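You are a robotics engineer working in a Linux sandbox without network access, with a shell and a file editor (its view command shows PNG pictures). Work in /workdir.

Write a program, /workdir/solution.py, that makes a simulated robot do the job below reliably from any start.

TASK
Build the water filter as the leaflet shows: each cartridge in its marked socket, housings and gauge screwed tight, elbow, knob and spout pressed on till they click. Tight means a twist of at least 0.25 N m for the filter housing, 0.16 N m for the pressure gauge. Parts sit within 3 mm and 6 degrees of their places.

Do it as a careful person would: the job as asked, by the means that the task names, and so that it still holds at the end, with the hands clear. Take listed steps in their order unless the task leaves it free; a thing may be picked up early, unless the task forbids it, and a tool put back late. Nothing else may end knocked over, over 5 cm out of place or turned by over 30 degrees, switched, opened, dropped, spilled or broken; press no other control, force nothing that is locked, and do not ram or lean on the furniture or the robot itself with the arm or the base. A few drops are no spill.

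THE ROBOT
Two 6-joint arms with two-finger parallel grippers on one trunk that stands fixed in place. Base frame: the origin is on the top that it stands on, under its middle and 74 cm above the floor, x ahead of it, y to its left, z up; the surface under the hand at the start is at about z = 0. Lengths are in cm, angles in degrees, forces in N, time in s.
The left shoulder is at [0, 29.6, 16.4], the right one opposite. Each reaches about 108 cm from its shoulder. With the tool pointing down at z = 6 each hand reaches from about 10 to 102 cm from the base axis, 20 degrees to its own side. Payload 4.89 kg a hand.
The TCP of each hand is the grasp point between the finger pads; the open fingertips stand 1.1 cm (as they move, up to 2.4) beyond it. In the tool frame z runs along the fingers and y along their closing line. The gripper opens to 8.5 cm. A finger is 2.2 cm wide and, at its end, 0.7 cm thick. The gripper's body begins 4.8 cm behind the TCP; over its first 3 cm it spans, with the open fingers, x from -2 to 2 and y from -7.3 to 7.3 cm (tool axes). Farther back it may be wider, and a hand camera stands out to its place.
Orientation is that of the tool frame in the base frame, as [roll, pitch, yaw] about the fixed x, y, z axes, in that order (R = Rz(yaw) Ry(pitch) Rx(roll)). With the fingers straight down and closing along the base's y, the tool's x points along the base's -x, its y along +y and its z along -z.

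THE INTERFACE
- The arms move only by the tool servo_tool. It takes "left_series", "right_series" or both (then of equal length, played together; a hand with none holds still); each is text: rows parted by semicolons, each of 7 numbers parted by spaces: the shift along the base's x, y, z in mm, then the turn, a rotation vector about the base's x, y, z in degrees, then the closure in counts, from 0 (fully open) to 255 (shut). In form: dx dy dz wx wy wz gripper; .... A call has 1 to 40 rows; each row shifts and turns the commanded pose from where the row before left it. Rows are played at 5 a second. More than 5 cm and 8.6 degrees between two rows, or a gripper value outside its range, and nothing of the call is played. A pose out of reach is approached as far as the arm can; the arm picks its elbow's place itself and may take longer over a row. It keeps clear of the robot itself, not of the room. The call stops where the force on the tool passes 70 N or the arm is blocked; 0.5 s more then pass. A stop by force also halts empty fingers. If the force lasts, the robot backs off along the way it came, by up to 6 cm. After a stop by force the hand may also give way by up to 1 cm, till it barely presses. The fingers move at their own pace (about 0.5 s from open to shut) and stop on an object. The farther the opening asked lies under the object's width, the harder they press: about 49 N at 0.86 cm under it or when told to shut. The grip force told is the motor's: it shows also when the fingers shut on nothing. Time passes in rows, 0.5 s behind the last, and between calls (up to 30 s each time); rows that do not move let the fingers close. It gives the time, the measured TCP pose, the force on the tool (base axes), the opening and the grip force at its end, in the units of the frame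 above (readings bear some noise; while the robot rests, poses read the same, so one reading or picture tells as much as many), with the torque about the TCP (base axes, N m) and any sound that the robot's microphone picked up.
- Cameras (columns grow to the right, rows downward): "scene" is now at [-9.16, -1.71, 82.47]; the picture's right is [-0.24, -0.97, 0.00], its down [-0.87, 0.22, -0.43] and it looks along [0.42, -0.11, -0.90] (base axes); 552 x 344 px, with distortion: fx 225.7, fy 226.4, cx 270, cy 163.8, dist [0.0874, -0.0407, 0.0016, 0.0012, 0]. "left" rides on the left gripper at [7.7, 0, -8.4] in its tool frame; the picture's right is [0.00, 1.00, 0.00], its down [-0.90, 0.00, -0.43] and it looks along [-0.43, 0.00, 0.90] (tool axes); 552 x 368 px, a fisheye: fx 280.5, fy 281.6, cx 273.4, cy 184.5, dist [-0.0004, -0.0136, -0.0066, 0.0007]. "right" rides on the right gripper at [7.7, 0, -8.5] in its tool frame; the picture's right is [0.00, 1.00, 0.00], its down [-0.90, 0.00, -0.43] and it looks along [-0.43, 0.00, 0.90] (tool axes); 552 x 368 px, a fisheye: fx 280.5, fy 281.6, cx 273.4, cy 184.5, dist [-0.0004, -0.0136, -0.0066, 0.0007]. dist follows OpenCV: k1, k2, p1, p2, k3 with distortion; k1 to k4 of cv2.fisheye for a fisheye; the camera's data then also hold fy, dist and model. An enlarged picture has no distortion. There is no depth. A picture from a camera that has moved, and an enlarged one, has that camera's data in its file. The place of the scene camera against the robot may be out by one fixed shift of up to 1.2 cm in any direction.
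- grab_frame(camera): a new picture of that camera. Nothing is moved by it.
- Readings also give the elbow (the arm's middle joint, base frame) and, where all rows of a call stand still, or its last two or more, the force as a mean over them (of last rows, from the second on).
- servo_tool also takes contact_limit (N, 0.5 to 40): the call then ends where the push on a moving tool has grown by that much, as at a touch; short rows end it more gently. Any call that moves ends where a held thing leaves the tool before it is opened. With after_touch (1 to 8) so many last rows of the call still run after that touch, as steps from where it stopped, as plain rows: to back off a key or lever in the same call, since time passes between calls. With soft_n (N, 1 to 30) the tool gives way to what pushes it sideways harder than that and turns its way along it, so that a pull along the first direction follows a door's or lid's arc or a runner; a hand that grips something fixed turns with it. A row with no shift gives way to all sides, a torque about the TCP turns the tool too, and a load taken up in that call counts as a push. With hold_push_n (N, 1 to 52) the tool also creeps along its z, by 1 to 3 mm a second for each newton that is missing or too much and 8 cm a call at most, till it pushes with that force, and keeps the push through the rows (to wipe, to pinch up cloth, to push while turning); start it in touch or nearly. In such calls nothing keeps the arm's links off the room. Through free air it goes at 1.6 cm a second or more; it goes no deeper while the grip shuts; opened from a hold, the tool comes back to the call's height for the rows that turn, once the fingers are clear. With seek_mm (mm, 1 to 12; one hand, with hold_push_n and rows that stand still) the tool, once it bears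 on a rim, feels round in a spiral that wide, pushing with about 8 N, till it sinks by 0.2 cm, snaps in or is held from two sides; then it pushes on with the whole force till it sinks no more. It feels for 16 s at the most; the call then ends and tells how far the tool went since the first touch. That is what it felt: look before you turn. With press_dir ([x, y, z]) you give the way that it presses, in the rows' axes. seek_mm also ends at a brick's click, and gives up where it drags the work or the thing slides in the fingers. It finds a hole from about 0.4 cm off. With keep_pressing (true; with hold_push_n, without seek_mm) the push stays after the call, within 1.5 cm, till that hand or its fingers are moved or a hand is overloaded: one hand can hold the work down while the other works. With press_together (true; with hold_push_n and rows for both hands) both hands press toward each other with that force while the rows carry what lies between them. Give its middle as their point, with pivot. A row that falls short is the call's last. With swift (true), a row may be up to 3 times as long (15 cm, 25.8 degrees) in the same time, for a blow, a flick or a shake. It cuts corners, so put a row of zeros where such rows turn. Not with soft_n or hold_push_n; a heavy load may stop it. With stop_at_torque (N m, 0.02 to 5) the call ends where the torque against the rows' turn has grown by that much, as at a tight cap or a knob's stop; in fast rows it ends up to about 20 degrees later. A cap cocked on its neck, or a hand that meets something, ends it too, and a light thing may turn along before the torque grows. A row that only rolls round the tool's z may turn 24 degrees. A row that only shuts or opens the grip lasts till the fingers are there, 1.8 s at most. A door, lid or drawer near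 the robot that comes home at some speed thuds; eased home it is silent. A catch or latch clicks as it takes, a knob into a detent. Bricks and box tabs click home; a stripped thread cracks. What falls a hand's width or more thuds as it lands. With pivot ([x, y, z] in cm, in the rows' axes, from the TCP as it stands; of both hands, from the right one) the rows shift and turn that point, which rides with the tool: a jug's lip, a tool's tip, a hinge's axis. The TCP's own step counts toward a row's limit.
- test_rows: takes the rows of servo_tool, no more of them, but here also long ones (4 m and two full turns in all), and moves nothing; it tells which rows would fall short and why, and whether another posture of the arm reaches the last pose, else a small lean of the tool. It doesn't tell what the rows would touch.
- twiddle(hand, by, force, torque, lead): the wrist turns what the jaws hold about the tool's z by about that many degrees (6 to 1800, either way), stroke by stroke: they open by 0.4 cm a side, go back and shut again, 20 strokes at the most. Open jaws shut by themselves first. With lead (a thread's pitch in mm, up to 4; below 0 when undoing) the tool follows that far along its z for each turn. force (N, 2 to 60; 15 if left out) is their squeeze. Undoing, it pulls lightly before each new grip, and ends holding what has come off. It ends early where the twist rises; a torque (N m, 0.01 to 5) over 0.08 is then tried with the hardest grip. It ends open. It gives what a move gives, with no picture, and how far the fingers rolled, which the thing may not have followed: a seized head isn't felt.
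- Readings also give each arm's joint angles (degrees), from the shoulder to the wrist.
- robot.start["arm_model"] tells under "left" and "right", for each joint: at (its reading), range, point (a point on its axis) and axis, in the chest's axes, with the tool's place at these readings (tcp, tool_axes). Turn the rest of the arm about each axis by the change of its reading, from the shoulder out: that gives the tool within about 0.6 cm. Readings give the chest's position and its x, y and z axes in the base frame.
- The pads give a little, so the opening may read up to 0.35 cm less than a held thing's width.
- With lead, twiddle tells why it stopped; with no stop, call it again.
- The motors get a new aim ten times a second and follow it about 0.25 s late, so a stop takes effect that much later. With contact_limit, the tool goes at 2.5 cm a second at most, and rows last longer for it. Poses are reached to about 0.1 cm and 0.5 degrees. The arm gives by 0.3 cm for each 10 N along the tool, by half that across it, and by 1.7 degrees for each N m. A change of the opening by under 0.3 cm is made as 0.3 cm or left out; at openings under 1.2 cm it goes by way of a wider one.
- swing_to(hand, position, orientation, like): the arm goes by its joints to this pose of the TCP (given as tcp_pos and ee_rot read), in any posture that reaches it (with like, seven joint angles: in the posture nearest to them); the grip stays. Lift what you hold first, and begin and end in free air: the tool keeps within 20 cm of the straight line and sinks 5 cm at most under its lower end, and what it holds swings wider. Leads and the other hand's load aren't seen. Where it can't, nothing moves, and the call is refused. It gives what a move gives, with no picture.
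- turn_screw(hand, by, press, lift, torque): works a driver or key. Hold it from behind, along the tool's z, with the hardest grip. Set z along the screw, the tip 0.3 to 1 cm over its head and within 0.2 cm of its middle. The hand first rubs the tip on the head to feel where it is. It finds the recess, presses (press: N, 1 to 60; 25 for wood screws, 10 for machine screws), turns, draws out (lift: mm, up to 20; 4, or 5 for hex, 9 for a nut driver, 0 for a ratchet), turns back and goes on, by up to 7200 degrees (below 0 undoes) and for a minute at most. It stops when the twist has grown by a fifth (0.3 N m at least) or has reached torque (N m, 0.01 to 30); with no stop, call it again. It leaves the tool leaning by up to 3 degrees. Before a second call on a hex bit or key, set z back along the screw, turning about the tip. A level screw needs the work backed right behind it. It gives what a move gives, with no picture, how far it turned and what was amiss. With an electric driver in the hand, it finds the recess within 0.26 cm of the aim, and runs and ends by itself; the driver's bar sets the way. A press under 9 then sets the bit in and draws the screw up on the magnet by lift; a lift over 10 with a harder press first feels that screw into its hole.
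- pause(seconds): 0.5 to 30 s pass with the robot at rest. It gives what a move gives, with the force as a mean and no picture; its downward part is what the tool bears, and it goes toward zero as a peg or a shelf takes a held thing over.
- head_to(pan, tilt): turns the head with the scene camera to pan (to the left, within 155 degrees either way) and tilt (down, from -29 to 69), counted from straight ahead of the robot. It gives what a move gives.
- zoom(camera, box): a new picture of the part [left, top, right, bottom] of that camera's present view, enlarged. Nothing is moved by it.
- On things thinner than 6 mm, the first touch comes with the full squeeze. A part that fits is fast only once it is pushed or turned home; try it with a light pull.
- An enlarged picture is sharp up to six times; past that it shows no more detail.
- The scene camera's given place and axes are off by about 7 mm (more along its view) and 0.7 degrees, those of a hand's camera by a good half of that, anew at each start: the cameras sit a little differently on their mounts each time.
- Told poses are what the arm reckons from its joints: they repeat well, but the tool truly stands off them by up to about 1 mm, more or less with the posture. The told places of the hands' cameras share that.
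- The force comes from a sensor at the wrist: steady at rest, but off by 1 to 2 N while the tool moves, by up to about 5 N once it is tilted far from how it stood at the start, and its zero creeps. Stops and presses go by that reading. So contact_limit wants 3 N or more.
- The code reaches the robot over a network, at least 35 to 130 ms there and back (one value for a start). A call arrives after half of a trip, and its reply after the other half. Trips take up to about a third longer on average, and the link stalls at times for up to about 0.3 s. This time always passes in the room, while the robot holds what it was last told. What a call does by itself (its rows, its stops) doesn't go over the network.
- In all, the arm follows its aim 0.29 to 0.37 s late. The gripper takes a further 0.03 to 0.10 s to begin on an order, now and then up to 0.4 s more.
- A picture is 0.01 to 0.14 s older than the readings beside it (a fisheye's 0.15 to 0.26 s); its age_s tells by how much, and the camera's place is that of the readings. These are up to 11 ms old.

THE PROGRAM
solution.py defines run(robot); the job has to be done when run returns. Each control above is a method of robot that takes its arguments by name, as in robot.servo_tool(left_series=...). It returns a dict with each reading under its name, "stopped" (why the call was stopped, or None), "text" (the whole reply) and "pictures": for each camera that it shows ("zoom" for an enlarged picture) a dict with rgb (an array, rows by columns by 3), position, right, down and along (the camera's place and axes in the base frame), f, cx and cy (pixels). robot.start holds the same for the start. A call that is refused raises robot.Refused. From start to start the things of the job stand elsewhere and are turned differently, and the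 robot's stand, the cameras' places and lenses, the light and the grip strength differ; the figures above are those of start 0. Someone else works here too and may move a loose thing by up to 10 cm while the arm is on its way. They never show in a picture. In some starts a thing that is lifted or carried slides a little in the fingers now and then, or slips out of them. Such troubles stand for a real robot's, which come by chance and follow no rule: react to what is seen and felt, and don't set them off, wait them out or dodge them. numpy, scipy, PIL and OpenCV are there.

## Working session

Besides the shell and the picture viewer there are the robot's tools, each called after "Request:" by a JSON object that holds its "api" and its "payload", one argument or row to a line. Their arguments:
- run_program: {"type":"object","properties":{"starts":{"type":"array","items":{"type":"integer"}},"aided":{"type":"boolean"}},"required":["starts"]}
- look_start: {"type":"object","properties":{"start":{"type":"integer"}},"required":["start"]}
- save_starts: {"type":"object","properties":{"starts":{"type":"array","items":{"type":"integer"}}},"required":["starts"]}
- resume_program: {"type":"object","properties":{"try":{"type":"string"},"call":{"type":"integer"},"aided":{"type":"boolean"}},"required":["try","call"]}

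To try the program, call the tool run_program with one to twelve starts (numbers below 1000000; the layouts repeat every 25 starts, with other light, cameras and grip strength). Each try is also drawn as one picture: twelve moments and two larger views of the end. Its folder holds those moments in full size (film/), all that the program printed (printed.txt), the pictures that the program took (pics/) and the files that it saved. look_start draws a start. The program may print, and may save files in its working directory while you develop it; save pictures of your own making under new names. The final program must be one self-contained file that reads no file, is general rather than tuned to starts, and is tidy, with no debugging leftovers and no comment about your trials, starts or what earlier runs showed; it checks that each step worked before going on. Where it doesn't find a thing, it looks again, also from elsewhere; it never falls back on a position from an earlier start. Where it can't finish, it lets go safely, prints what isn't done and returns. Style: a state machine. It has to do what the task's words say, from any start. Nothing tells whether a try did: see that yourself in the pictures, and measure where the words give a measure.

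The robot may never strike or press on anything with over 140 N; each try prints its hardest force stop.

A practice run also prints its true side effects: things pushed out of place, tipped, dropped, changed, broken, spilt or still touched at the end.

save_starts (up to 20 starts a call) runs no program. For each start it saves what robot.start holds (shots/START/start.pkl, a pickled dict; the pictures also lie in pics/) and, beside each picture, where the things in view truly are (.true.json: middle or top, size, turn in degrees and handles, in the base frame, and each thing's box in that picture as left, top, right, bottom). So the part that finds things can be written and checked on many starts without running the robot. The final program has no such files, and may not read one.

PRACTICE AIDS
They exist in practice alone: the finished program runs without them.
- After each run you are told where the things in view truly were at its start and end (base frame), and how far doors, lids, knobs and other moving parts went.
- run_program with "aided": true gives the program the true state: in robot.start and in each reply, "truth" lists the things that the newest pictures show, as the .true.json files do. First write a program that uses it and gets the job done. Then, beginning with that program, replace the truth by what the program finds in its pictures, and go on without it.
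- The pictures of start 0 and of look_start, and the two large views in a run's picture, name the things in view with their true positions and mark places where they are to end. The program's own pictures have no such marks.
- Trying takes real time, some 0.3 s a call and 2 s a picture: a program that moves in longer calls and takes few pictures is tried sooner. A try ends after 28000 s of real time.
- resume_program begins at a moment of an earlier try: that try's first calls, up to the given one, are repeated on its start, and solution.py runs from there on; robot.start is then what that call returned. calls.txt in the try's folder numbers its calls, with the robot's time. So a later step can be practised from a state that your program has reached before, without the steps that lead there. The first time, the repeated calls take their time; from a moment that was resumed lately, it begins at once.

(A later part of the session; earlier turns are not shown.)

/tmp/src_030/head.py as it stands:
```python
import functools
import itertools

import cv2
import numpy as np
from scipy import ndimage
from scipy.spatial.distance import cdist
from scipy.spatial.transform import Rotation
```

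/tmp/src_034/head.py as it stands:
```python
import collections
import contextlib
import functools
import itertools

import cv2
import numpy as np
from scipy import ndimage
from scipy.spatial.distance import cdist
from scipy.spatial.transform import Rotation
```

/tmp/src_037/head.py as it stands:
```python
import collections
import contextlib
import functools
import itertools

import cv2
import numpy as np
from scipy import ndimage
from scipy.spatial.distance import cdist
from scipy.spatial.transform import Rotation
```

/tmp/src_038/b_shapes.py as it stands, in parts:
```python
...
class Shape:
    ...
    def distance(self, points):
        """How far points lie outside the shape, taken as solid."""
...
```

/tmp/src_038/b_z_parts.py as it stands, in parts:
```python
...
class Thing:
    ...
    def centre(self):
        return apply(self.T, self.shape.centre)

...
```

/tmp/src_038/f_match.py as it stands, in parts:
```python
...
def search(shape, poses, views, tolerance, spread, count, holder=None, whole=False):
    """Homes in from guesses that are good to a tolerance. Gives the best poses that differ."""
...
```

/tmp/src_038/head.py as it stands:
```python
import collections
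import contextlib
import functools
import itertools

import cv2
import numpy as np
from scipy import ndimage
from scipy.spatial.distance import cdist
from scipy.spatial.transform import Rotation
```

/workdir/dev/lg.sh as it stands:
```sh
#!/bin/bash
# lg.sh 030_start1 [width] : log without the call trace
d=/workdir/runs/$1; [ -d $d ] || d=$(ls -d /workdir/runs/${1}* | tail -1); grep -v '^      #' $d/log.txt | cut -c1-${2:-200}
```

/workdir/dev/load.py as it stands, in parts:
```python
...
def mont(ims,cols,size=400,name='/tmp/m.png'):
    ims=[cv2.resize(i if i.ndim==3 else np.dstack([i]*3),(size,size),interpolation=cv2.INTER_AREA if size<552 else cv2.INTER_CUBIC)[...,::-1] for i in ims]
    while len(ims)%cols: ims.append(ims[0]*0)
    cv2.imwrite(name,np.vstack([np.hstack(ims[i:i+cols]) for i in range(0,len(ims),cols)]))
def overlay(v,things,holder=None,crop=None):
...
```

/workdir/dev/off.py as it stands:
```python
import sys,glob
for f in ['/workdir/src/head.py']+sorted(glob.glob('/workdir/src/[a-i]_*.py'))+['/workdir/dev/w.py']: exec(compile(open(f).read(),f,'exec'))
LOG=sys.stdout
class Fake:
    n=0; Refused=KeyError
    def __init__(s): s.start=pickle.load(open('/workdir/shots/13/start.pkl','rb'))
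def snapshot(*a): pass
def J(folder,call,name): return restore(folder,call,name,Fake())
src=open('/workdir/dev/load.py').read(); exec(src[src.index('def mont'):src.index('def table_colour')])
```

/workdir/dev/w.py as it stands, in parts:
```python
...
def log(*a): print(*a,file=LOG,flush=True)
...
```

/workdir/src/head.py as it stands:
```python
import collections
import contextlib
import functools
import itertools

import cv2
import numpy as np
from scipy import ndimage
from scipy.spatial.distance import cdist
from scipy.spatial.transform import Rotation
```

```bash
cd /workdir; dev/lg.sh 038_start100 170 | sed -n '/housing/,$p' | grep -n '' | sed -n '1,400p' | awk 'NR>0' | grep -B2 -A60 -m1 '#55[0-9]' | head -120
```

```text
210:SCREW #508 t1062 cpu146 housing
211:    tighten #549 True
212:INSPECT #551 t1150 cpu146 housing
213:    lift_off #555 high 0.00
214:TICK_OFF #555 t1157 cpu146 housing
215:NEXT_STEP #556 t1158 cpu146 housing
216:LOCATE #556 t1158 cpu146 housing
217:    follow #558 housing 0.63 views 1 at [ 41.11 -69.45   2.94] moved [0.13 0.05 0.26] [-0.5  0.2 -0.3] err [-0.09 -0.05  0.04]
218:PICK #558 t1161 cpu146 housing
219:    pick #558 right side lean 0 on True
220:    follow #562 housing 0.62 views 1 at [ 41.18 -69.37   2.93] moved [ 0.05  0.09 -0.01] [-0.   0.   0.3] err [-0.02  0.03  0.03]
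221:    follow #562 housing 0.70 views 2 at [ 41.17 -69.38   2.95] moved [-0.01 -0.01  0.02] [ 0. -0. -0.] err [-0.03  0.02  0.05]
222:PASS_OVER #568 t1181 cpu148 housing
223:    meeting #568 lean 0 at [45.29  4.45 14.22]
224:  !! Setback("the housing isn't to be seen in the right hand") [('pass_over', 2072), ('weigh_up', 1849)]
225:RECOVER #573 t1200 cpu151 housing
226:    find base ['0.40 [ 41.6 -20.1   2.6]', '0.31 [ 41.7 -18.2   2.7]', '0.31 [ 41.1 -20.2   2.7]'] 0s
227:PASS_OVER #575 t1204 cpu152 housing
228:    meeting #575 lean 0 at [42.71  8.45 14.22]
229:  !! Setback("the housing isn't to be seen in the right hand") [('pass_over', 2072), ('weigh_up', 1849)]
230:RECOVER #582 t1225 cpu154 housing
231:    find base ['0.47 [ 41.3 -20.3   2.7]', '0.27 [ 43.9 -18.1   2.6]', '0.25 [ 43.8 -26.7   2.6]'] 0s
232:PASS_OVER #584 t1229 cpu155 housing
233:    meeting #584 lean 0 at [45.29  4.45 14.22]
234:    weigh_up #590 0.30 views 2 in-hand change [-0.59  0.98  2.62] [  0.  -33.1  11. ] foot [43.64  6.23 12.77] err [ 0.48 -1.75  4.63]
235:    weigh_up #593 0.26 views 2 in-hand change [-0.04  0.02  0.06] [ 0.3 -0.7 -0.2] foot [43.61  6.28 12.74] err [ 0.47 -1.81  4.62]
236:  !! Setback('the left hand met something on its way to the housing') [('pass_over', 2074), ('grasp', 2053)]
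237:RECOVER #596 t1261 cpu159 housing
238:    find base ['0.23 [ 40.7 -20.3   2.7]', '0.21 [ 40.1 -26.3   2.7]', '0.20 [ 40.3 -24.9   2.6]'] 0s
239:SET_ASIDE #601 t1269 cpu160 housing
240:NEXT_STEP #606 t1292 cpu160 housing
241:LOCATE #606 t1292 cpu160 housing
242:    follow #609 housing 0.51 views 1 at [43.79  2.56  3.48] moved [-0.3  -1.44  0.79] [1.6 2.1 0.8] err [ 0.19 -0.14  0.58]
243:    follow #611 housing 0.59 views 2 at [44.34  2.2   2.93] moved [ 0.54 -0.37 -0.78] [-1.4 -1.9  0.2] err [ 0.74 -0.5   0.03]
244:PICK #611 t1306 cpu161 housing
245:    pick #611 left side lean 0 on True
246:    follow #615 housing 0.50 views 1 at [44.42  2.11  2.92] moved [ 0.08 -0.1  -0.08] [-0.5 -0.7  0.1] err [ 0.82 -0.59  0.02]
247:    follow #615 housing 0.58 views 3 at [44.34  2.18  2.9 ] moved [-0.07  0.08  0.07] [ 0.5  0.7 -0.1] err [ 0.74 -0.52  0.  ]
248:PASS_OVER #621 t1327 cpu164 housing
249:    meeting #621 lean 0 at [44.   11.78 14.22]
250:    weigh_up #626 0.58 views 2 in-hand change [-0.08 -0.08 -0.  ] [ 0.  -1.6  0.6] foot [43.9  11.71 14.26] err [-0.17 -0.69  0.73]
251:    weigh_up #629 0.54 views 2 in-hand change [ 0.05 -0.02  0.01] [-0.  0.  0.] foot [43.89 11.73 14.21] err [-0.19 -0.66  0.68]
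252:CARRY #636 t1355 cpu166 housing
253:AIM #639 t1368 cpu167 housing
254:    anchor #641 0.64 moved [ 0.29 -0.24 -0.  ] [-0.  -0.  -1.2] nudges ['[-0.01 -0.    0.01]', '[0.   0.02 0.04]'] err [-0.04 -0.09 -0.05]
255:    weigh_up #643 0.61 views 2 in-hand change [-0.21  0.02 -0.03] [ 0.4 -2.6 -0. ] foot [ 39.29 -11.32  15.54] err [-0.02 -0.15  0.98]
256:  !! Setback('the housing met something above its seat') [('aim', 2148)]
257:RECOVER #645 t1372 cpu168 housing
258:    find base ['0.35 [ 41.3 -20.3   2.6]', '0.29 [ 42.8 -12.1   2.6]', '0.24 [ 40.7 -24.4   2.6]'] 0s
259:CARRY #649 t1382 cpu170 housing
260:AIM #653 t1404 cpu171 housing
261:    anchor #655 0.72 moved [-0.08 -0.09  0.  ] [ 0.  -0.   0.2] nudges ['[ 0.02  0.04 -0.01]', '[-0.04 -0.01  0.  ]'] err [-0.04  0.01 -0.05]
262:    weigh_up #657 0.61 views 2 in-hand change [ 0.   -0.01 -0.01] [-0.5 -0.1 -0. ] foot [ 39.96 -11.5   15.54] err [ 0.01 -0.11  0.99]
263:  !! Setback('the housing met something above its seat') [('aim', 2148)]
264:RECOVER #659 t1408 cpu172 housing
265:    find base ['0.37 [ 41.3 -20.3   2.7]', '0.27 [ 40.  -28.2   2.7]', '0.26 [ 43.3 -20.4   2.7]'] 0s
266:SET_ASIDE #663 t1419 cpu175 housing
267:NEXT_STEP #669 t1441 cpu175 housing
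268:LOCATE #669 t1441 cpu175 housing
269:    follow #672 housing 0.49 views 1 at [43.57  3.22  5.36] moved [-0.4  -0.64  0.01] [ 0.8 -0.   0. ] err [-0.23 -0.58 -0.04]
270:    follow #674 housing 0.51 views 2 at [43.78  3.88  5.35] moved [ 0.19  0.59 -0.01] [-0.7  0.2  0. ] err [-0.02  0.08 -0.05]
271:PICK #674 t1457 cpu176 housing
272:    pick #674 left top lean 0 on True
```

```bash
cd /workdir; export OMP_NUM_THREADS=1 OPENBLAS_NUM_THREADS=1; grep -E '^ +#(56[0-9]|57[0-3]) ' runs/038_start100/log.txt | cut -c1-220; ls runs/038_start100 | grep -E 'state_(55|56|57)'; cat > /tmp/a.py <<'E'
exec(open('/workdir/dev/off.py').read())
j=J('038_start100',558,'pick'); v1=j.recent
j2=J('038_start100',568,'pass_over'); v2=j2.recent
j3=J('038_start100',573,'failed'); v3=j3.recent
print(len(v1),len(v2),len(v3))
print([t for t in v1[0].truth if 'housing' in t['name']])
print(j.part.T)
ims=[overlay(v,[j.part]) for v in v1+v2]+[overlay(v,[j3.part]) for v in v3]
mont(ims,2)
E
python3 /tmp/a.py
```

```text
      #560 r n5 [41.42, -68.71, 13.66] [-179.8, -0.4, 68.4] F [0.0, 0.1, -1.3] T [-0.03, -0.02, -0.02] g 7.09 0.0 
      #561 r n10 contac=5.0 [41.42, -68.68, 8.65] [-179.8, -0.4, 68.4] F [0.0, -0.5, -0.6] T [0.06, -0.02, -0.01] g 7.09 0.1 
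      #563 r n3 [41.52, -68.58, 7.19] [-179.8, -0.3, 68.9] F [0.0, 0.2, -1.2] T [-0.04, -0.03, -0.01] g 7.09 0.1 
      #564 r n7 contac=4 [41.43, -68.61, 4.67] [-179.8, -0.4, 68.9] F [-0.1, 0.4, -0.8] T [-0.07, -0.04, -0.01] g 7.09 0.0 
      #565 r n10 contac=3.5 [41.41, -68.57, 3.64] [-179.8, -0.4, 68.9] F [-0.1, 0.1, -1.3] T [-0.02, -0.03, -0.01] g 7.09 0.0 
      #566 r n1 [41.42, -68.58, 3.66] [-179.8, -0.4, 68.9] F [-0.7, 0.9, 1.7] T [0.22, -0.15, 0.03] g 5.8 55.0 
      #567 r n6 contac=7 [41.41, -68.59, 5.58] [-179.8, -0.4, 68.9] F [0.0, 0.4, -2.3] T [-0.05, -0.03, -0.02] g 5.8 55.0 
      #568 r n7 [41.39, -68.54, 15.56] [-179.8, -0.4, 68.9] F [-0.2, -0.1, -2.6] T [-0.02, -0.05, -0.01] g 5.76 54.1 
      #569 r n40 [44.34, 6.96, 17.97] [-179.9, 45.1, -70.0] F [0.5, 3.6, -0.6] T [-0.38, 0.08, 0.06] g 5.76 54.9 
      #570 l n1 [34.11, 80.05, 37.95] [179.8, 0.1, -110.1] F [0.4, -0.1, -0.3] T [-0.01, 0.03, 0.0] g 7.36 0.0 
      #571 l n32 [40.81, 16.6, 27.23] [134.8, -0.1, 19.8] F [0.3, 0.5, 1.1] T [0.05, 0.05, -0.03] g 7.36 0.0 
state_551_inspect.pkl
state_555_tick_off.pkl
state_556_locate.pkl
state_556_next_step.pkl
state_558_pick.pkl
state_568_pass_over.pkl
state_573_failed.pkl
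state_573_recover.pkl
state_575_pass_over.pkl
1 1 2
[{'name': 'filter housing', 'centre': [41.2, -69.4, 2.9], 'size': [5.9, 5.9, 10.7], 'yaw': -111.0, 'tilt': 90, 'foot_top_z': [-0.1, 5.9]}, {'name': 'filter housing', 'centre': [37.2, -28.2, 8.8], 'size': [5.9, 5.9, 10.7], 'yaw': 136.0, 'tilt': 0, 'foot_top_z': [3.5, 14.2]}, {'name': 'filter housing', 'centre': [38.5, -19.9, 8.8], 'size': [5.9, 5.9, 10.7], 'yaw': 149.0, 'tilt': 0, 'foot_top_z': [3.5, 14.2]}]
[[  0.93   0.04  -0.37  43.06]
 [ -0.36  -0.02  -0.93 -64.47]
 [ -0.04   1.    -0.     2.96]
 [  0.     0.     0.     1.  ]]
```

View /tmp/m.png

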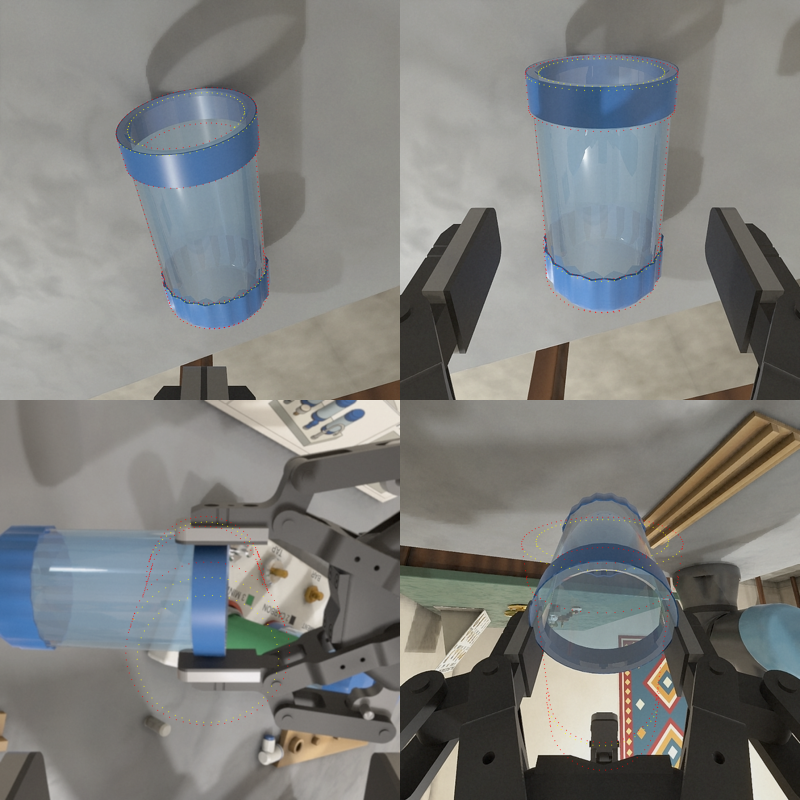

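```bash
cd /workdir; python3 - <<'E'
import re,glob
for f in sorted(glob.glob('runs/03[5-8]_*/log.txt')):
    L=open(f).read().split('\n'); 
    for i,l in enumerate(L):
        if l.startswith('    pick') and ' side ' in l:
            k=[x for x in L[max(0,i-3):i] if x.startswith('PICK')]
            if not k or 'housing' not in k[-1]: continue
            out=[]
            for x in L[i+1:i+16]:
                m=re.search(r'#(\d+) .* F (\[.*?\]) T (\[.*?\]) g ([\d.]+) ([\d.]+)',x)
                if m and float(m[5])>10: out.append((m[1],m[2],m[3],m[4]))
            print(f[5:17],l.strip()[:40],out[0] if out else '',[o[3] for o in out[1:3]])
E
```

```text
037_start104 pick #371 left side lean 0 on True ('373', '[0.8, -0.3, -0.3]', '[0.01, 0.12, 0.02]', '0.0') ['5.8', '5.8']
037_start104 pick #467 right side lean 0 on True ('475', '[0.7, -0.9, 0.1]', '[0.09, 0.09, 0.03]', '5.8') ['5.8', '5.8']
037_start104 pick #566 right side lean 0 on True ('574', '[-0.3, 0.3, 3.3]', '[0.01, 0.2, 0.01]', '5.8') ['5.8', '5.8']
037_start104 pick #602 right side lean 0 on True ('610', '[1.2, -0.6, -0.7]', '[0.03, 0.16, 0.02]', '5.76') ['5.76', '5.76']
037_start105 pick #364 left side lean 0 on True ('373', '[-0.5, 1.1, 2.1]', '[-0.08, 0.0, -0.03]', '5.8') ['5.8', '5.8']
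037_start105 pick #456 left side lean 0 on True ('458', '[0.4, 0.9, 0.7]', '[-0.14, 0.05, 0.0]', '0.0') ['5.8', '5.8']
037_start105 pick #550 right side lean 0 on True ('558', '[1.0, 0.6, 0.7]', '[-0.13, 0.14, 0.02]', '5.8') ['5.8', '5.8']
037_start107 pick #396 right side lean 0 on True ('404', '[-1.4, -0.3, 2.5]', '[-0.2, -0.05, -0.01]', '5.8') ['4.92', '4.92']
037_start107 pick #434 right side lean 0 on True ('442', '[-0.4, 0.5, 0.2]', '[0.04, -0.13, 0.01]', '5.59') ['5.59', '5.59']
037_start107 pick #525 left side lean 0 on True  []
037_start107 pick #555 left side lean 0 on True ('564', '[-0.5, 0.4, 0.9]', '[-0.03, -0.08, 0.0]', '5.64') ['5.64', '5.64']
037_start107 pick #646 right side lean 0 on True ('654', '[-0.8, 0.4, 0.1]', '[-0.05, -0.08, 0.03]', '5.8') ['5.8', '5.8']
037_start108 pick #386 left side lean 0 on True ('388', '[-0.4, -0.3, 0.6]', '[0.03, -0.04, 0.02]', '0.0') ['5.8', '5.8']
037_start108 pick #475 right side lean 0 on True ('483', '[-1.2, -0.4, 3.0]', '[0.18, 0.06, 0.07]', '5.8') ['5.8', '5.8']
037_start108 pick #573 right side lean 0 on True ('581', '[-0.8, -0.1, 0.7]', '[-0.02, -0.11, 0.05]', '5.8') ['5.8', '5.8']
037_start110 pick #367 left side lean 0 on True ('369', '[-0.2, 0.0, -0.6]', '[0.05, -0.03, -0.02]', '0.0') ['5.8', '5.76']
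037_start110 pick #456 right side lean 0 on True ('464', '[-1.0, -0.1, -0.4]', '[0.05, -0.09, -0.01]', '5.8') ['5.8', '5.8']
037_start110 pick #545 right side lean 0 on True ('553', '[-0.2, -0.2, -0.4]', '[0.04, -0.03, -0.01]', '5.8') ['5.8', '5.8']
037_start112 pick #371 left side lean 0 on True ('380', '[0.0, -0.5, 1.1]', '[0.0, 0.01, 0.0]', '5.79') ['5.79', '5.79']
037_start112 pick #471 right side lean 0 on True ('479', '[-0.2, 0.2, 0.9]', '[-0.02, 0.01, -0.01]', '5.79') ['5.79', '5.79']
037_start112 pick #560 right side lean 0 on True ('568', '[-0.9, 0.7, 2.2]', '[-0.07, -0.01, 0.0]', '5.79') ['5.79', '5.79']
037_start113 pick #367 left side lean 0 on True ('369', '[0.5, 0.1, 0.2]', '[0.0, 0.05, -0.01]', '0.0') ['5.81', '5.81']
037_start113 pick #492 right side lean 0 on True ('500', '[-0.1, 0.1, -0.6]', '[0.02, -0.07, 0.01]', '5.81') ['5.81', '5.81']
037_start114 pick #365 right side lean 0 on True ('373', '[-0.6, -0.5, -0.9]', '[0.1, -0.13, 0.01]', '5.8') ['5.8', '5.8']
037_start114 pick #467 right side lean 0 on True ('475', '[-2.1, -0.5, -0.4]', '[0.1, -0.27, 0.03]', '5.8') ['5.8', '5.8']
037_start114 pick #560 right side lean 0 on True ('568', '[-2.0, -0.6, -1.0]', '[0.06, -0.31, 0.01]', '5.8') ['5.8', '5.8']
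037_start124 pick #420 left side lean 0 on True ('422', '[0.3, -0.5, -0.1]', '[0.07, 0.09, 0.0]', '0.0') []
037_start124 pick #452 left side lean 0 on True ('454', '[0.7, -0.5, 0.3]', '[0.07, 0.15, 0.0]', '0.0') ['5.8', '5.8']
037_start124 pick #554 left side lean 0 on True ('556', '[0.7, -0.7, 0.2]', '[0.1, 0.17, -0.02]', '0.0') ['5.8', '5.8']
037_start124 pick #651 right side lean 0 on True ('659', '[0.2, -0.5, 0.7]', '[0.08, 0.12, 0.03]', '5.8') ['5.8', '5.8']
038_start100 pick #377 right side lean 0 on True ('385', '[0.4, -0.1, -0.3]', '[0.0, 0.03, -0.01]', '5.8') ['5.8', '5.8']
038_start100 pick #558 right side lean 0 on True ('566', '[-0.7, 0.9, 1.7]', '[0.22, -0.15, 0.03]', '5.8') ['5.8', '5.76']
038_start100 pick #611 left side lean 0 on True ('619', '[0.2, 0.6, 0.5]', '[-0.09, 0.04, -0.01]', '5.8') ['5.8', '5.8']
038_start110 pick #377 left side lean 0 on True ('379', '[-0.5, -0.3, -0.9]', '[0.08, -0.08, -0.03]', '0.0') ['5.8', '5.8']
038_start110 pick #474 right side lean 0 on True ('482', '[-0.9, 0.1, 0.0]', '[0.08, -0.03, 0.0]', '5.8') ['5.8', '5.8']
038_start110 pick #561 right side lean 0 on True ('569', '[-1.0, -0.4, -0.3]', '[0.06, -0.09, 0.0]', '5.8') ['5.8', '5.8']
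038_start111 pick #396 right side lean 22 on True ('404', '[0.6, 0.7, 3.5]', '[-0.05, -0.04, 0.03]', '5.81') ['5.81', '5.81']
038_start111 pick #499 left side lean 0 on True ('508', '[0.4, -0.1, -0.2]', '[-0.08, 0.04, 0.03]', '5.81') ['5.81', '5.81']
038_start111 pick #554 left side lean 0 on True ('562', '[0.2, -0.2, 0.4]', '[-0.03, 0.06, 0.03]', '5.81') ['5.81', '5.81']
038_start111 pick #644 right side lean 12 on True ('652', '[0.8, -1.3, 2.8]', '[0.17, 0.1, 0.03]', '5.81') ['5.81', '5.81']
038_start115 pick #374 left side lean 0 on True ('376', '[1.1, 0.0, 0.4]', '[0.0, 0.19, 0.01]', '0.0') ['5.8', '5.8']
038_start115 pick #524 right side lean 0 on True ('532', '[1.2, 0.0, 1.5]', '[-0.04, 0.15, 0.05]', '5.8') ['5.8', '5.8']
038_start115 pick #614 right side lean 0 on True ('622', '[0.4, -0.7, 1.5]', '[0.19, 0.09, 0.03]', '5.8') ['5.8', '5.8']
038_start116 pick #439 right side lean 0 on True ('447', '[-0.7, -0.9, 1.8]', '[0.08, -0.11, 0.0]', '5.8') ['5.8', '5.8']
038_start116 pick #533 right side lean 0 on True ('541', '[-0.2, 0.0, 1.5]', '[0.0, -0.02, 0.01]', '5.8') ['5.8', '5.8']
038_start116 pick #630 right side lean 0 on True ('638', '[-1.5, 0.0, 2.2]', '[0.01, -0.19, 0.01]', '5.8') ['5.8', '5.8']
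038_start118 pick #518 right side lean 0 on True ('526', '[-1.1, -0.3, 1.7]', '[0.08, -0.15, 0.01]', '5.8') ['5.8', '5.8']
038_start118 pick #613 right side lean 0 on True ('621', '[-0.7, -0.1, 0.7]', '[-0.09, -0.14, 0.0]', '5.8') ['5.8']
038_start118 pick #647 right side lean 12 on True ('655', '[-1.0, 0.4, -0.2]', '[-0.07, -0.18, 0.01]', '5.64') ['5.64', '5.64']
038_start118 pick #740 right side lean 0 on True ('748', '[-1.3, 0.8, 2.2]', '[-0.03, -0.13, -0.01]', '5.8') ['5.8', '5.8']
038_start118 pick #791 right side lean 0 on True ('800', '[-1.1, 0.2, 0.1]', '[0.03, -0.2, -0.02]', '5.8') ['5.8', '5.8']
038_start119 pick #375 left side lean 0 on True ('383', '[0.1, -0.5, 0.3]', '[0.1, 0.04, 0.01]', '5.8') ['5.8', '5.8']
038_start119 pick #466 left side lean 0 on True ('468', '[0.3, 0.7, 0.5]', '[-0.1, 0.05, -0.02]', '0.0') ['5.8', '5.8']
038_start119 pick #559 right side lean 0 on True ('567', '[0.5, 0.5, 1.5]', '[-0.02, 0.01, 0.0]', '5.8') ['5.8', '5.8']
038_start120 pick #383 left side lean 0 on True ('385', '[0.6, 0.4, 0.3]', '[-0.04, 0.09, 0.0]', '0.0') ['5.8', '5.8']
038_start120 pick #481 right side lean 0 on True ('489', '[-0.6, -0.7, 1.8]', '[0.15, -0.04, 0.03]', '5.8') ['5.8', '5.8']
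038_start120 pick #579 right side lean 0 on True ('587', '[-0.3, 1.0, 3.4]', '[-0.08, 0.0, -0.01]', '5.8') ['5.8', '5.8']
038_start121 pick #363 left side lean 0 on True ('372', '[-0.1, -0.4, 1.1]', '[0.04, 0.06, -0.02]', '5.8') ['5.8', '5.8']
038_start121 pick #460 right side lean 0 on True ('468', '[-0.8, 0.0, 0.7]', '[-0.04, -0.04, 0.03]', '5.8') ['5.8', '5.8']
038_start121 pick #563 right side lean 0 on True ('571', '[-1.8, -0.7, -0.9]', '[0.21, -0.07, -0.25]', '0.0') []
038_start121 pick #590 right side lean 0 on True ('598', '[-1.8, 1.1, 2.4]', '[-0.18, -0.25, 0.01]', '5.68') ['5.68', '5.68']
```

```bash
cd /workdir; export OMP_NUM_THREADS=1 OPENBLAS_NUM_THREADS=1; dev/lg.sh 038_start106 170 | tail -42 | head -24; cat > /tmp/a.py <<'E'
exec(open('/workdir/dev/off.py').read())
j=J('038_start106',361,'pick'); v1=j.recent
print(j.part.kind,j.part.T,j.part.centre)
for t in j.rig.things: print(t.kind,t.centre.round(1), '%.1f'%t.distance(j.part.centre[None])[0])
ims=[overlay(v,j.rig.things) for v in v1]
mont(ims,2)
E
python3 /tmp/a.py
```

```text
PICK #487 t855 cpu183 mineral
    pick #487 None
MAKE_ROOM #487 t855 cpu184 mineral
  !! Setback('neither hand can take the mineral') [('make_room', 2038)]
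RECOVER #487 t855 cpu184 mineral
    forget #487 mineral [50.27 23.46  1.81] err [-0.13  0.06  0.01]
    find housing ['0.13 [ 8.8 20.3  2.7]', '0.11 [ 6.9 15.9  3. ]', '0.11 [ 9.3 20.3  3.6]', '0.11 [ 7.2 16.5  3.1]'] 1s
    find sediment ['0.30 [10.  61.6  5.5]', '0.27 [ 9.1 63.2  4.2]', '0.24 [14.  68.3  5.2]'] 0s
    follow #494 sediment 0.28 views 1 at [ 9.99 61.6   5.55] moved [0. 0. 0.] [0. 0. 0.] err [-32.61  54.5   -2.45]
    follow #495 sediment 0.21 views 1 at [ 9.13 63.16  4.18] moved [0. 0. 0.] [0. 0. 0.] err [-33.47  56.06  -3.82]
    find carbon ['0.21 [15.6 40.1  5. ]', '0.19 [23.9 31.8  7.1]', '0.17 [23.6 32.9  6.2]'] 0s
    find mineral ['0.19 [10.  68.5  5.4]', '0.13 [23.2 33.1  5.5]', '0.12 [ 5.7 69.1  5.1]'] 0s
    find housing ['0.11 [-6.2 64.1  2.9]', '0.11 [-12.2  50.7   2.8]', '0.11 [-12.2  45.5   2.4]', '0.09 [-3.7 64.9  1.9]'] 0s
    find sediment ['0.25 [-11.2  50.5   5.8]', '0.23 [-7.5 63.4  4.9]', '0.22 [-7.4 61.5  4. ]'] 0s
    find carbon ['0.15 [-7.9 38.6  4.7]', '0.13 [-8.  18.8  5.2]', '0.13 [-7.9 32.   4.5]'] 0s
    find mineral ['0.18 [-11.2  50.3   5.5]', '0.17 [-11.   57.2   4.5]', '0.13 [-11.2  25.9   4.9]'] 0s
    find housing ['0.14 [ 33.2 -46.3   3. ]', '0.12 [ 31.3 -34.4   6. ]', '0.11 [ 20.4 -41.7   3.1]', '0.10 [ 32.4 -44.1   3.3]'] 1s
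    find sediment ['0.27 [ 30.8 -39.9   5.5]', '0.25 [ 30.2 -35.9   5.3]', '0.22 [ 30.2 -35.1   4.6]'] 0s
    follow #501 sediment 0.32 views 1 at [ 30.75 -39.88   5.55] moved [0. 0. 0.] [0. 0. 0.] err [-11.85 -46.98  -2.45]
    find carbon ['0.28 [ 30.2 -35.5   4.7]', '0.28 [ 30.3 -36.6   6. ]', '0.23 [ 30.6 -37.8   5. ]'] 0s
    follow #502 carbon 0.00 views 1 at [ 30.19 -35.51   4.73] moved [0. 0. 0.] [0. 0. 0.] err [ -6.71 -36.61  -3.27]
    follow #503 carbon 0.00 views 1 at [ 30.3  -36.59   6.03] moved [0. 0. 0.] [0. 0. 0.] err [ -6.6  -37.69  -1.97]
    find mineral ['0.19 [ 30.2 -35.6   4.8]', '0.15 [ 32.4 -50.8   4.4]', '0.14 [ 30.3 -38.1   5.2]'] 0s
    find housing ['0.09 [ -6.  -55.    2.7]', '0.09 [ -6.1 -56.9   2.9]', '0.08 [ -6.  -53.3   3. ]', '0.03 [ -6.1 -18.7   5.5]'] 0s
mineral [[-0.99 -0.09  0.06 49.94]
 [ 0.06  0.    1.   18.53]
 [-0.09  1.    0.    1.77]
 [ 0.    0.    0.    1.  ]] [50.26 23.52  1.79]
base [34.7  3.1  2.6] 12.1
leaflet [62.9  6.7 13.3] 2.2
board [ 24.9 -26.9   1.1] 42.7
rest [24.4 33.1  0.8] 23.3
gasket [42.5  7.1  3.2] 15.2
gasket [36.7  1.1  3.2] 23.3
gasket [30.9 -4.9  3.2] 31.5
housing [ 36.1 -47.1   2.8] 66.9
housing [ 44.5 -31.9   2.9] 52.6
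housing [ 46.3 -21.3   3. ] 39.5
carbon [36.7  1.1  8. ] 24.4
sediment [42.5  7.1  8. ] 16.4
gauge [15.4 -1.8  1.6] 41.1
knob [ 19.6 -44.3   1.5] 73.0
elbow [ 17.5 -32.8   0.9] 63.4
spout [ 31.2 -25.8   1.4] 47.2
strainer [ 14.6 -17.    1.4] 53.3
mineral [50.3 23.5  1.8] -1.7
```

```bash
cd /workdir; grep -nE '^ +#(39[0-9]|40[0-3]) ' runs/038_start115/log.txt | cut -c1-260; dev/lg.sh 038_start115 170 | grep -A12 'PASS_OVER #38'; echo; grep -E '^ +#(10(2[0-9]|3[0-4])) ' runs/038_start121/log.txt | cut -c1-260;  dev/lg.sh 038_start121 170 | tail -50 | head -30
```

```text
451:      #391 r n4 [19.91, -2.6, 24.75] [135.5, 0.2, 180.0] F [2.1, 0.8, 1.4] T [-0.28, 0.23, 0.22] g 7.32 0.0 
453:      #394 r n1 [20.02, -2.0, 24.0] [135.5, 0.2, 180.0] F [2.3, 0.9, 1.4] T [-0.3, 0.24, 0.21] g 7.32 0.1 
454:      #395 r n1 [20.01, -2.0, 23.99] [135.4, 0.2, 180.0] F [1.8, 0.3, 1.3] T [-0.22, 0.2, 0.17] g 7.32 0.1 
455:      #396 r n7 contac=4 [19.92, -0.29, 22.22] [135.5, 0.2, 180.0] F [2.5, 0.8, 1.1] T [-0.23, 0.28, 0.25] g 7.32 0.1 
456:      #397 r n11 contac=3.5 [19.88, 0.44, 21.62] [135.5, 0.2, 179.9] F [2.8, 1.1, 0.7] T [-0.23, 0.33, 0.28] g 7.32 0.1 
457:      #398 r n1 [19.97, 0.44, 21.6] [135.3, 0.0, -179.6] F [1.2, -4.5, 2.2] T [-0.02, 0.32, 0.37] g 5.77 44.4 
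458:      #399 l n1 [19.95, 5.09, 17.88] [179.8, 44.9, 90.1] F [-0.2, 0.1, -1.4] T [-0.13, 0.01, 0.07] g 7.07 0.0 
459:      #400 l n9 [19.97, 10.77, 23.58] [179.7, 44.9, 90.0] F [0.0, -0.4, -0.9] T [-0.04, 0.02, 0.06] g 7.07 0.0 
461:      #401 r n21 [30.02, 0.88, 24.43] [168.0, 9.4, -149.8] F [0.8, 0.0, 0.5] T [-0.06, 0.1, 0.04] g 4.71 0.0 ['heard: thud', 'stopped in row 7 (right hand): the held thing left the tool; the commanded pose is now the measured one']
464:      #402 r n1 [30.03, 0.9, 24.46] [168.1, 9.4, -149.8] F [1.5, 0.8, 0.3] T [-0.13, 0.21, 0.05] g 5.74 0.0 
465:      #403 r n4 [29.89, -0.37, 29.25] [168.1, 9.4, -149.8] F [1.9, 0.3, 0.1] T [-0.05, 0.24, 0.07] g 5.74 0.1 ['heard: thud, thud']
PASS_OVER #385 t820 cpu133 housing
    meeting #385 lean 0 at [20.    7.78 14.22]
    weigh_up #390 0.69 views 2 in-hand change [-0.03 -0.08 -0.07] [-0.  -0.2 -0.1] foot [19.95  7.75 14.24] err [-0.05 -0.02  0.04]
    weigh_up #393 0.69 views 2 in-hand change [-0.02 -0.03 -0.  ] [ 0.   0.2 -0.2] foot [19.93  7.75 14.26] err [-0.05 -0.04  0.04]
CARRY #400 t848 cpu135 housing
  !! Setback('the housing slipped out of the right hand') [('carry', 2111), ('approach', 973), ('travel', 951), ('play', 695)]
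RECOVER #401 t850 cpu135 housing
    forget #404 housing [30.18  2.18 19.6 ] err [-18.92  43.98  16.7 ]
    find housing ['0.12 [16.  58.6  3.7]', '0.12 [14.6 59.   3. ]', '0.11 [24.  58.4  4. ]', '0.08 [-7.4 65.4  2. ]'] 1s
    find sediment ['0.26 [17.4 64.1  5.3]', '0.24 [19.8 42.8  4.6]', '0.20 [21.4 41.8  4.5]'] 0s
    follow #411 sediment 0.25 views 1 at [17.36 64.13  5.33] moved [0. 0. 0.] [0. 0. 0.] err [-26.44  61.53  -2.67]
    find carbon ['0.25 [21.2 38.1  4. ]', '0.22 [13.  34.4  5.1]', '0.21 [18.3 30.2  5.5]'] 0s
    follow #412 carbon 0.23 views 1 at [21.17 38.09  4.03] moved [0. 0. 0.] [0. 0. 0.] err [-21.83  43.89  -3.97]

      #1020 l n6 hold_p=50 [28.5, -18.89, 10.45] [-179.6, -35.3, 99.5] F [-0.8, 7.2, 49.2] T [0.47, -0.11, -0.1] g 0.88 45.2 
      #1021 l n1 [28.5, -18.89, 10.45] [-179.6, -35.3, 99.5] F [-2.6, 6.9, 20.0] T [0.07, -0.07, -0.06] g 0.88 46.2 
      #1022 l n1 [28.49, -18.89, 10.45] [-179.8, -35.3, 99.5] F [1.6, 2.1, 9.2] T [0.07, -0.17, -0.13] g 0.88 46.2 
      #1023 l n1 [28.5, -18.89, 10.45] [-179.6, -35.3, 99.5] F [-0.8, 2.4, 1.5] T [0.08, -0.12, -0.1] g 0.88 45.5 
      #1024 l n1 [28.56, -18.99, 10.46] [-179.6, -35.3, 99.5] F [-0.7, -0.8, 0.3] T [0.12, -0.09, -0.09] g 1.84 0.1 
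      #1025 l n11 [29.67, -24.9, 18.88] [-179.7, -35.3, 99.5] F [-1.0, -0.3, -0.3] T [0.13, -0.12, -0.11] g 1.84 0.0 
      #1026 l n1 [29.67, -24.9, 18.93] [-179.7, -35.3, 99.5] F [-0.9, -0.1, -1.1] T [0.15, -0.1, -0.1] g 0.0 32.3 
      #1027 l n8 [28.64, -19.43, 18.34] [179.9, 0.1, 104.8] F [0.1, -0.8, 0.0] T [0.14, 0.02, 0.0] g 0.0 32.7 
      #1028 l n15 contac=4 [28.64, -19.4, 15.9] [179.9, 0.0, 104.8] F [-0.3, -0.4, 1.5] T [0.1, -0.04, 0.0] g 0.0 32.2 ['stopped in row 15 (left hand): touch the tool got']
      #1029 l n8 hold_p=20 [28.66, -19.44, 15.83] [179.9, 0.7, 104.7] F [-1.3, 1.2, 19.7] T [-0.09, -0.04, -0.01] g 0.0 35.9 
      #1030 l n1 [28.65, -19.44, 15.86] [179.9, 0.5, 104.8] F [0.1, -1.8, 7.5] T [-0.02, -0.03, 0.01] g 0.0 32.9 
      #1031 l n1 [28.63, -19.39, 15.87] [179.9, 0.3, 104.8] F [-0.2, -1.0, 3.4] T [-0.01, -0.06, 0.0] g 0.0 32.5 
      #1032 l n3 [28.64, -19.47, 18.59] [-180.0, -0.3, 104.8] F [0.4, -0.4, 0.5] T [0.08, 0.05, -0.02] g 0.0 32.4 
      #1033 l n1 [28.63, -19.46, 18.57] [180.0, -0.3, 105.2] F [-0.1, -0.6, 0.5] T [0.12, -0.02, -0.02] g 1.0 0.1 
      #1034 l n1 [28.63, -19.47, 19.53] [180.0, -0.3, 105.3] F [-0.2, 0.1, 0.0] T [0.01, -0.03, -0.02] g 1.0 0.0 
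    weigh_up #1010 0.69 views 1 in-hand change [-0.11 -0.   -0.04] [  0.7 -11.5  -1.5] foot [ 28.12 -17.28  12.27] err [-0.1   0.81  0.31]
    anchor #1013 0.55 moved [ 0.06 -0.01  0.  ] [-0.  0. -0.] nudges ['[-0.    0.   -0.01]'] err [ 0.04 -0.08 -0.08]
    weigh_up #1014 0.68 views 1 in-hand change [-0.19  0.09 -0.06] [-0.6 -1.4 -0.1] foot [ 28.28 -17.39   6.26] err [0.01 0.69 0.43]
INSERT #1015 t2001 cpu202 spout
    push #1017 9 N foot 4.58 (entered 5.20 home 3.90) click False
    push #1018 22 N foot 4.57 (entered 5.20 home 3.90) click False
    push #1019 35 N foot 4.57 (entered 5.20 home 3.90) click False
    push #1020 50 N foot 4.54 (entered 5.20 home 3.90) click False
PRESS #1025 t2017 cpu202 spout
    push #1029 20 N foot 4.54 (entered 5.20 home 3.90) click False
    lift_off #1032 high -0.34
  !! Setback("the spout doesn't go home") [('press', 2271)]
RECOVER #1032 t2029 cpu202 spout
    find base ['0.35 [29.5 -2.7  2.7]', '0.34 [ 31.5 -12.7   2.7]', '0.29 [ 32.7 -17.    2.7]'] 0s
INSPECT #1038 t2046 cpu203 spout
    lift_off #1043 high -0.27
PRESS #1043 t2068 cpu203 spout
    push #1047 20 N foot 3.87 (entered 5.20 home 3.90) click False
    lift_off #1050 high -0.35
  !! Setback("the spout doesn't go home") [('press', 2271)]
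RECOVER #1050 t2079 cpu203 spout
    find base ['0.31 [29.9 -4.7  2.7]', '0.31 [ 31.5 -12.7   2.7]', '0.30 [29.9 -3.4  2.7]'] 0s
INSPECT #1053 t2093 cpu205 spout
    lift_off #1058 high -0.29
PRESS #1058 t2115 cpu205 spout
    push #1062 20 N foot 3.87 (entered 5.20 home 3.90) click False
    lift_off #1065 high -0.34
  !! Setback("the spout doesn't go home") [('press', 2271)]
RECOVER #1065 t2126 cpu205 spout
    find base ['0.34 [29.7 -2.8  2.7]', '0.32 [30.2 -5.5  2.7]', '0.29 [30.5 -6.8  2.7]'] 0s
```

```bash
cd /workdir; dev/lg.sh 038_start121 170 | tail -68 | head -22; dev/lg.sh 038_start121 170 | tail -20; grep -E '^ +#(101[0-9]) ' runs/038_start121/log.txt | cut -c1-230; grep -n 'heard' runs/038_start121/log.txt | cut -c1-40,150-260 | tail -8; ls runs/038_start121 | grep -v -E 'state_|view_'; cat runs/038_start121/printed.txt | tail -20
```

```text
    push #963 35 N foot 3.71 (entered 4.95 home 3.80) click True
INSPECT #967 t1892 cpu192 knob
    lift_off #974 high -0.05
TICK_OFF #974 t1902 cpu192 knob
NEXT_STEP #975 t1903 cpu192 spout
LOCATE #975 t1903 cpu192 spout
    follow #978 spout 0.74 views 1 at [ 31.69 -56.93   0.79] moved [ 0.33 -0.22  0.66] [-0.2 -2.2 -2.2] err [ 0.19 -0.03  0.09]
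PICK #978 t1915 cpu193 spout
    pick #978 right side lean 0 on True
    follow #982 spout 0.66 views 1 at [ 31.29 -57.13   0.79] moved [-0.63 -0.15 -0.04] [-0.4  0.1  2.5] err [-0.21 -0.23  0.09]
    follow #982 spout 0.76 views 2 at [ 31.48 -56.87   0.8 ] moved [0.17 0.27 0.05] [0.5 0.2 0.2] err [-0.02  0.03  0.1 ]
PASS_OVER #988 t1937 cpu195 spout
    meeting #988 lean 22 at [44.07 24.22 14.22]
    weigh_up #994 0.69 views 2 in-hand change [-0.07 -0.09  0.07] [ 0.7 -1.1 -1.3] foot [44.17 24.31 14.22] err [-0.03  0.03  0.05]
    weigh_up #997 0.74 views 2 in-hand change [ 0.   -0.02  0.03] [-1.3 -0.  -0.2] foot [44.18 24.34 14.19] err [-0.03  0.02  0.06]
CARRY #1004 t1968 cpu197 spout
AIM #1008 t1990 cpu201 spout
    anchor #1009 0.61 moved [ 0.05 -0.04  0.  ] [0. 0. 0.] nudges ['[-0.    0.   -0.01]'] err [-0.02 -0.08 -0.08]
    weigh_up #1010 0.69 views 1 in-hand change [-0.11 -0.   -0.04] [  0.7 -11.5  -1.5] foot [ 28.12 -17.28  12.27] err [-0.1   0.81  0.31]
    anchor #1013 0.55 moved [ 0.06 -0.01  0.  ] [-0.  0. -0.] nudges ['[-0.    0.   -0.01]'] err [ 0.04 -0.08 -0.08]
    weigh_up #1014 0.68 views 1 in-hand change [-0.19  0.09 -0.06] [-0.6 -1.4 -0.1] foot [ 28.28 -17.39   6.26] err [0.01 0.69 0.43]
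INSERT #1015 t2001 cpu202 spout
LOCATE #1068 t2140 cpu206 spout
    follow #1070 spout 0.58 views 1 at [ 28.1  -20.16   8.48] moved [-0.58 -0.24  0.16] [10.2  4.2 -2. ] err [-0.6  -0.16 -0.62]
PICK #1070 t2144 cpu207 spout
    pick #1070 left top lean 12 on True
    follow #1075 spout 0.59 views 1 at [ 28.81 -20.21   8.55] moved [0.69 0.31 0.33] [ 5.1 -0.9  1.5] err [ 0.11 -0.21 -0.55]
    follow #1075 spout 0.60 views 2 at [ 28.83 -20.11   8.98] moved [ 0.18 -0.4   0.06] [-6.7 -2.2 -0. ] err [ 0.13 -0.11 -0.12]
CARRY #1081 t2174 cpu208 spout
AIM #1084 t2192 cpu212 spout
    anchor #1086 0.56 moved [ 0.14 -0.17 -0.  ] [-0.  -0.   0.9] nudges ['[ 0.06 -0.02 -0.01]', '[0.1  0.   0.02]'] err [-0.02 -0.05 -0.08]
    weigh_up #1088 0.70 views 2 in-hand change [ 0.29  0.12 -0.27] [-1.2  0.4  1.5] foot [ 28.07 -16.74  12.59] err [ 0.04 -0.    0.21]
    anchor #1092 0.54 moved [ 0.05 -0.01  0.  ] [ 0.  -0.  -0.8] nudges ['[ 0.01 -0.01 -0.01]', '[-0.01  0.    0.02]'] err [ 0.03 -0.06 -0.08]
    weigh_up #1094 0.73 views 2 in-hand change [ 0.02 -0.07  0.12] [ 0.6  1.6 -0.7] foot [ 28.26 -17.23   6.28] err [-0.02 -0.03  0.06]
INSERT #1096 t2201 cpu214 spout
    push #1098 9 N foot 3.98 (entered 5.20 home 3.90) click False
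    push #1099 22 N foot 3.88 (entered 5.20 home 3.90) click True
INSPECT #1104 t2215 cpu214 spout
    lift_off #1110 high -0.34
TICK_OFF #1110 t2225 cpu214 spout
NEXT_STEP #1111 t2226 cpu214 
FINISH #1111 t2226 cpu214 
      #1011 l n2 [28.41, -18.8, 18.18] [-179.8, -33.5, 99.4] F [-0.3, 0.1, 0.2] T [0.01, -0.05, -0.04] g 0.88 45.9 
      #1012 l n13 contac=5.0 [28.44, -18.84, 12.21] [-179.9, -33.5, 99.4] F [-0.7, -0.6, 0.7] T [0.03, -0.12, -0.07] g 0.88 45.4 
      #1015 l n2 [28.45, -18.78, 11.8] [-179.1, -34.9, 99.3] F [-1.0, -0.3, 0.0] T [0.07, -0.13, -0.09] g 0.88 45.9 
      #1016 l n19 contac=3.5 [28.47, -18.85, 11.08] [-179.1, -34.8, 99.3] F [-0.4, -1.1, -0.1] T [0.12, -0.12, -0.1] g 0.88 45.6 ['stopped in row 9 (left hand): touch the tool got']
      #1017 l n6 hold_p=9 [28.5, -18.86, 10.5] [-179.6, -34.7, 99.5] F [2.4, -0.9, 6.7] T [0.0, -0.29, -0.11] g 0.88 45.8 
      #1018 l n6 hold_p=22 [28.5, -18.86, 10.49] [-179.6, -34.7, 99.5] F [1.0, 2.1, 21.6] T [0.07, -0.27, -0.13] g 0.88 46.1 
      #1019 l n6 hold_p=35 [28.5, -18.87, 10.49] [-179.6, -34.8, 99.5] F [0.0, 5.1, 34.4] T [0.13, -0.22, -0.12] g 0.88 45.8 
894:      #775 r n6 hold_p=35 [23.68, 5.
1102:      #963 l n6 hold_p=35 [27.08, -
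1277:      #1099 l n6 hold_p=22 [28.3, -
calls.txt
film
film.png
log.txt
pics
printed.txt
solution.py
  in pick #567
setback: the housing isn't where it was
  in press #1032
setback: the spout doesn't go home
  in press #1050
setback: the spout doesn't go home
  in press #1065
setback: the spout doesn't go home
end #1113 t2238 cpu215 left 0 mem 331
```

View /tmp/m.png

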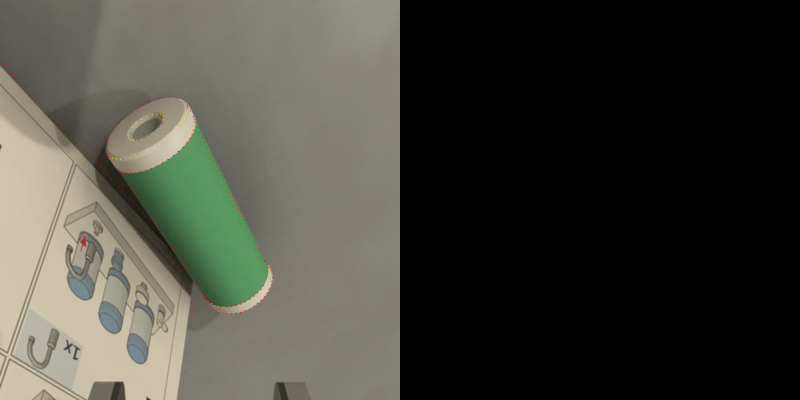

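```bash
cd /workdir; for d in runs/03[5-8]_*; do echo "$(basename $d): $(grep -h '^setback\|^not done' $d/printed.txt | sed 's/setback: the //; s/ of the .* hand//; s/ the .* hand//' | cut -c1-40 | uniq -c | awk '{$1=$1};1' | tr '\n' ';' | cut -c1-420)"; done
```

```text
035_start24: 2 gasket doesn't go down its collar;
036_start24: 
037_start100: 
037_start104: 1 housing slipped out;2 elbow slipped out;
037_start105: 1 elbow isn't where it was;
037_start106: 
037_start107: 1 gasket slipped out;1 housing is stuck;1 housing isn't where it was;
037_start108: 
037_start110: 8 setback: neither hand can take the elbow;1 not done: elbow, gauge, knob, spout;
037_start111: 
037_start112: 
037_start113: 1 housing isn't where it was;3 right hand has no proper hold on the spo;
037_start114: 
037_start124: 1 gasket doesn't go into its seat;2 hands can't meet to pass on the gasket;1 housing isn't where it was;
038_start100: 2 housing isn't to be seen in;1 left hand met something on its way to th;3 housing met something above its seat;1 not done: housing, strainer, elbow, gaug;
038_start106: 1 mineral slipped out;7 setback: neither hand can take the miner;1 not done: mineral, housing, housing, hou;
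038_start110: 
038_start111: 1 housing slipped out;
038_start115: 1 housing slipped out;1 not done: housing, strainer, elbow, gaug;
038_start116: 1 gasket doesn't go into its seat;2 hands can't meet to pass on the gasket;1 elbow isn't where it was;
038_start118: 1 carbon slipped out;1 carbon isn't where it was;2 housing slipped out;1 strainer slipped out;
038_start119: 
038_start120: 
038_start121: 1 housing isn't where it was;3 spout doesn't go home;
```

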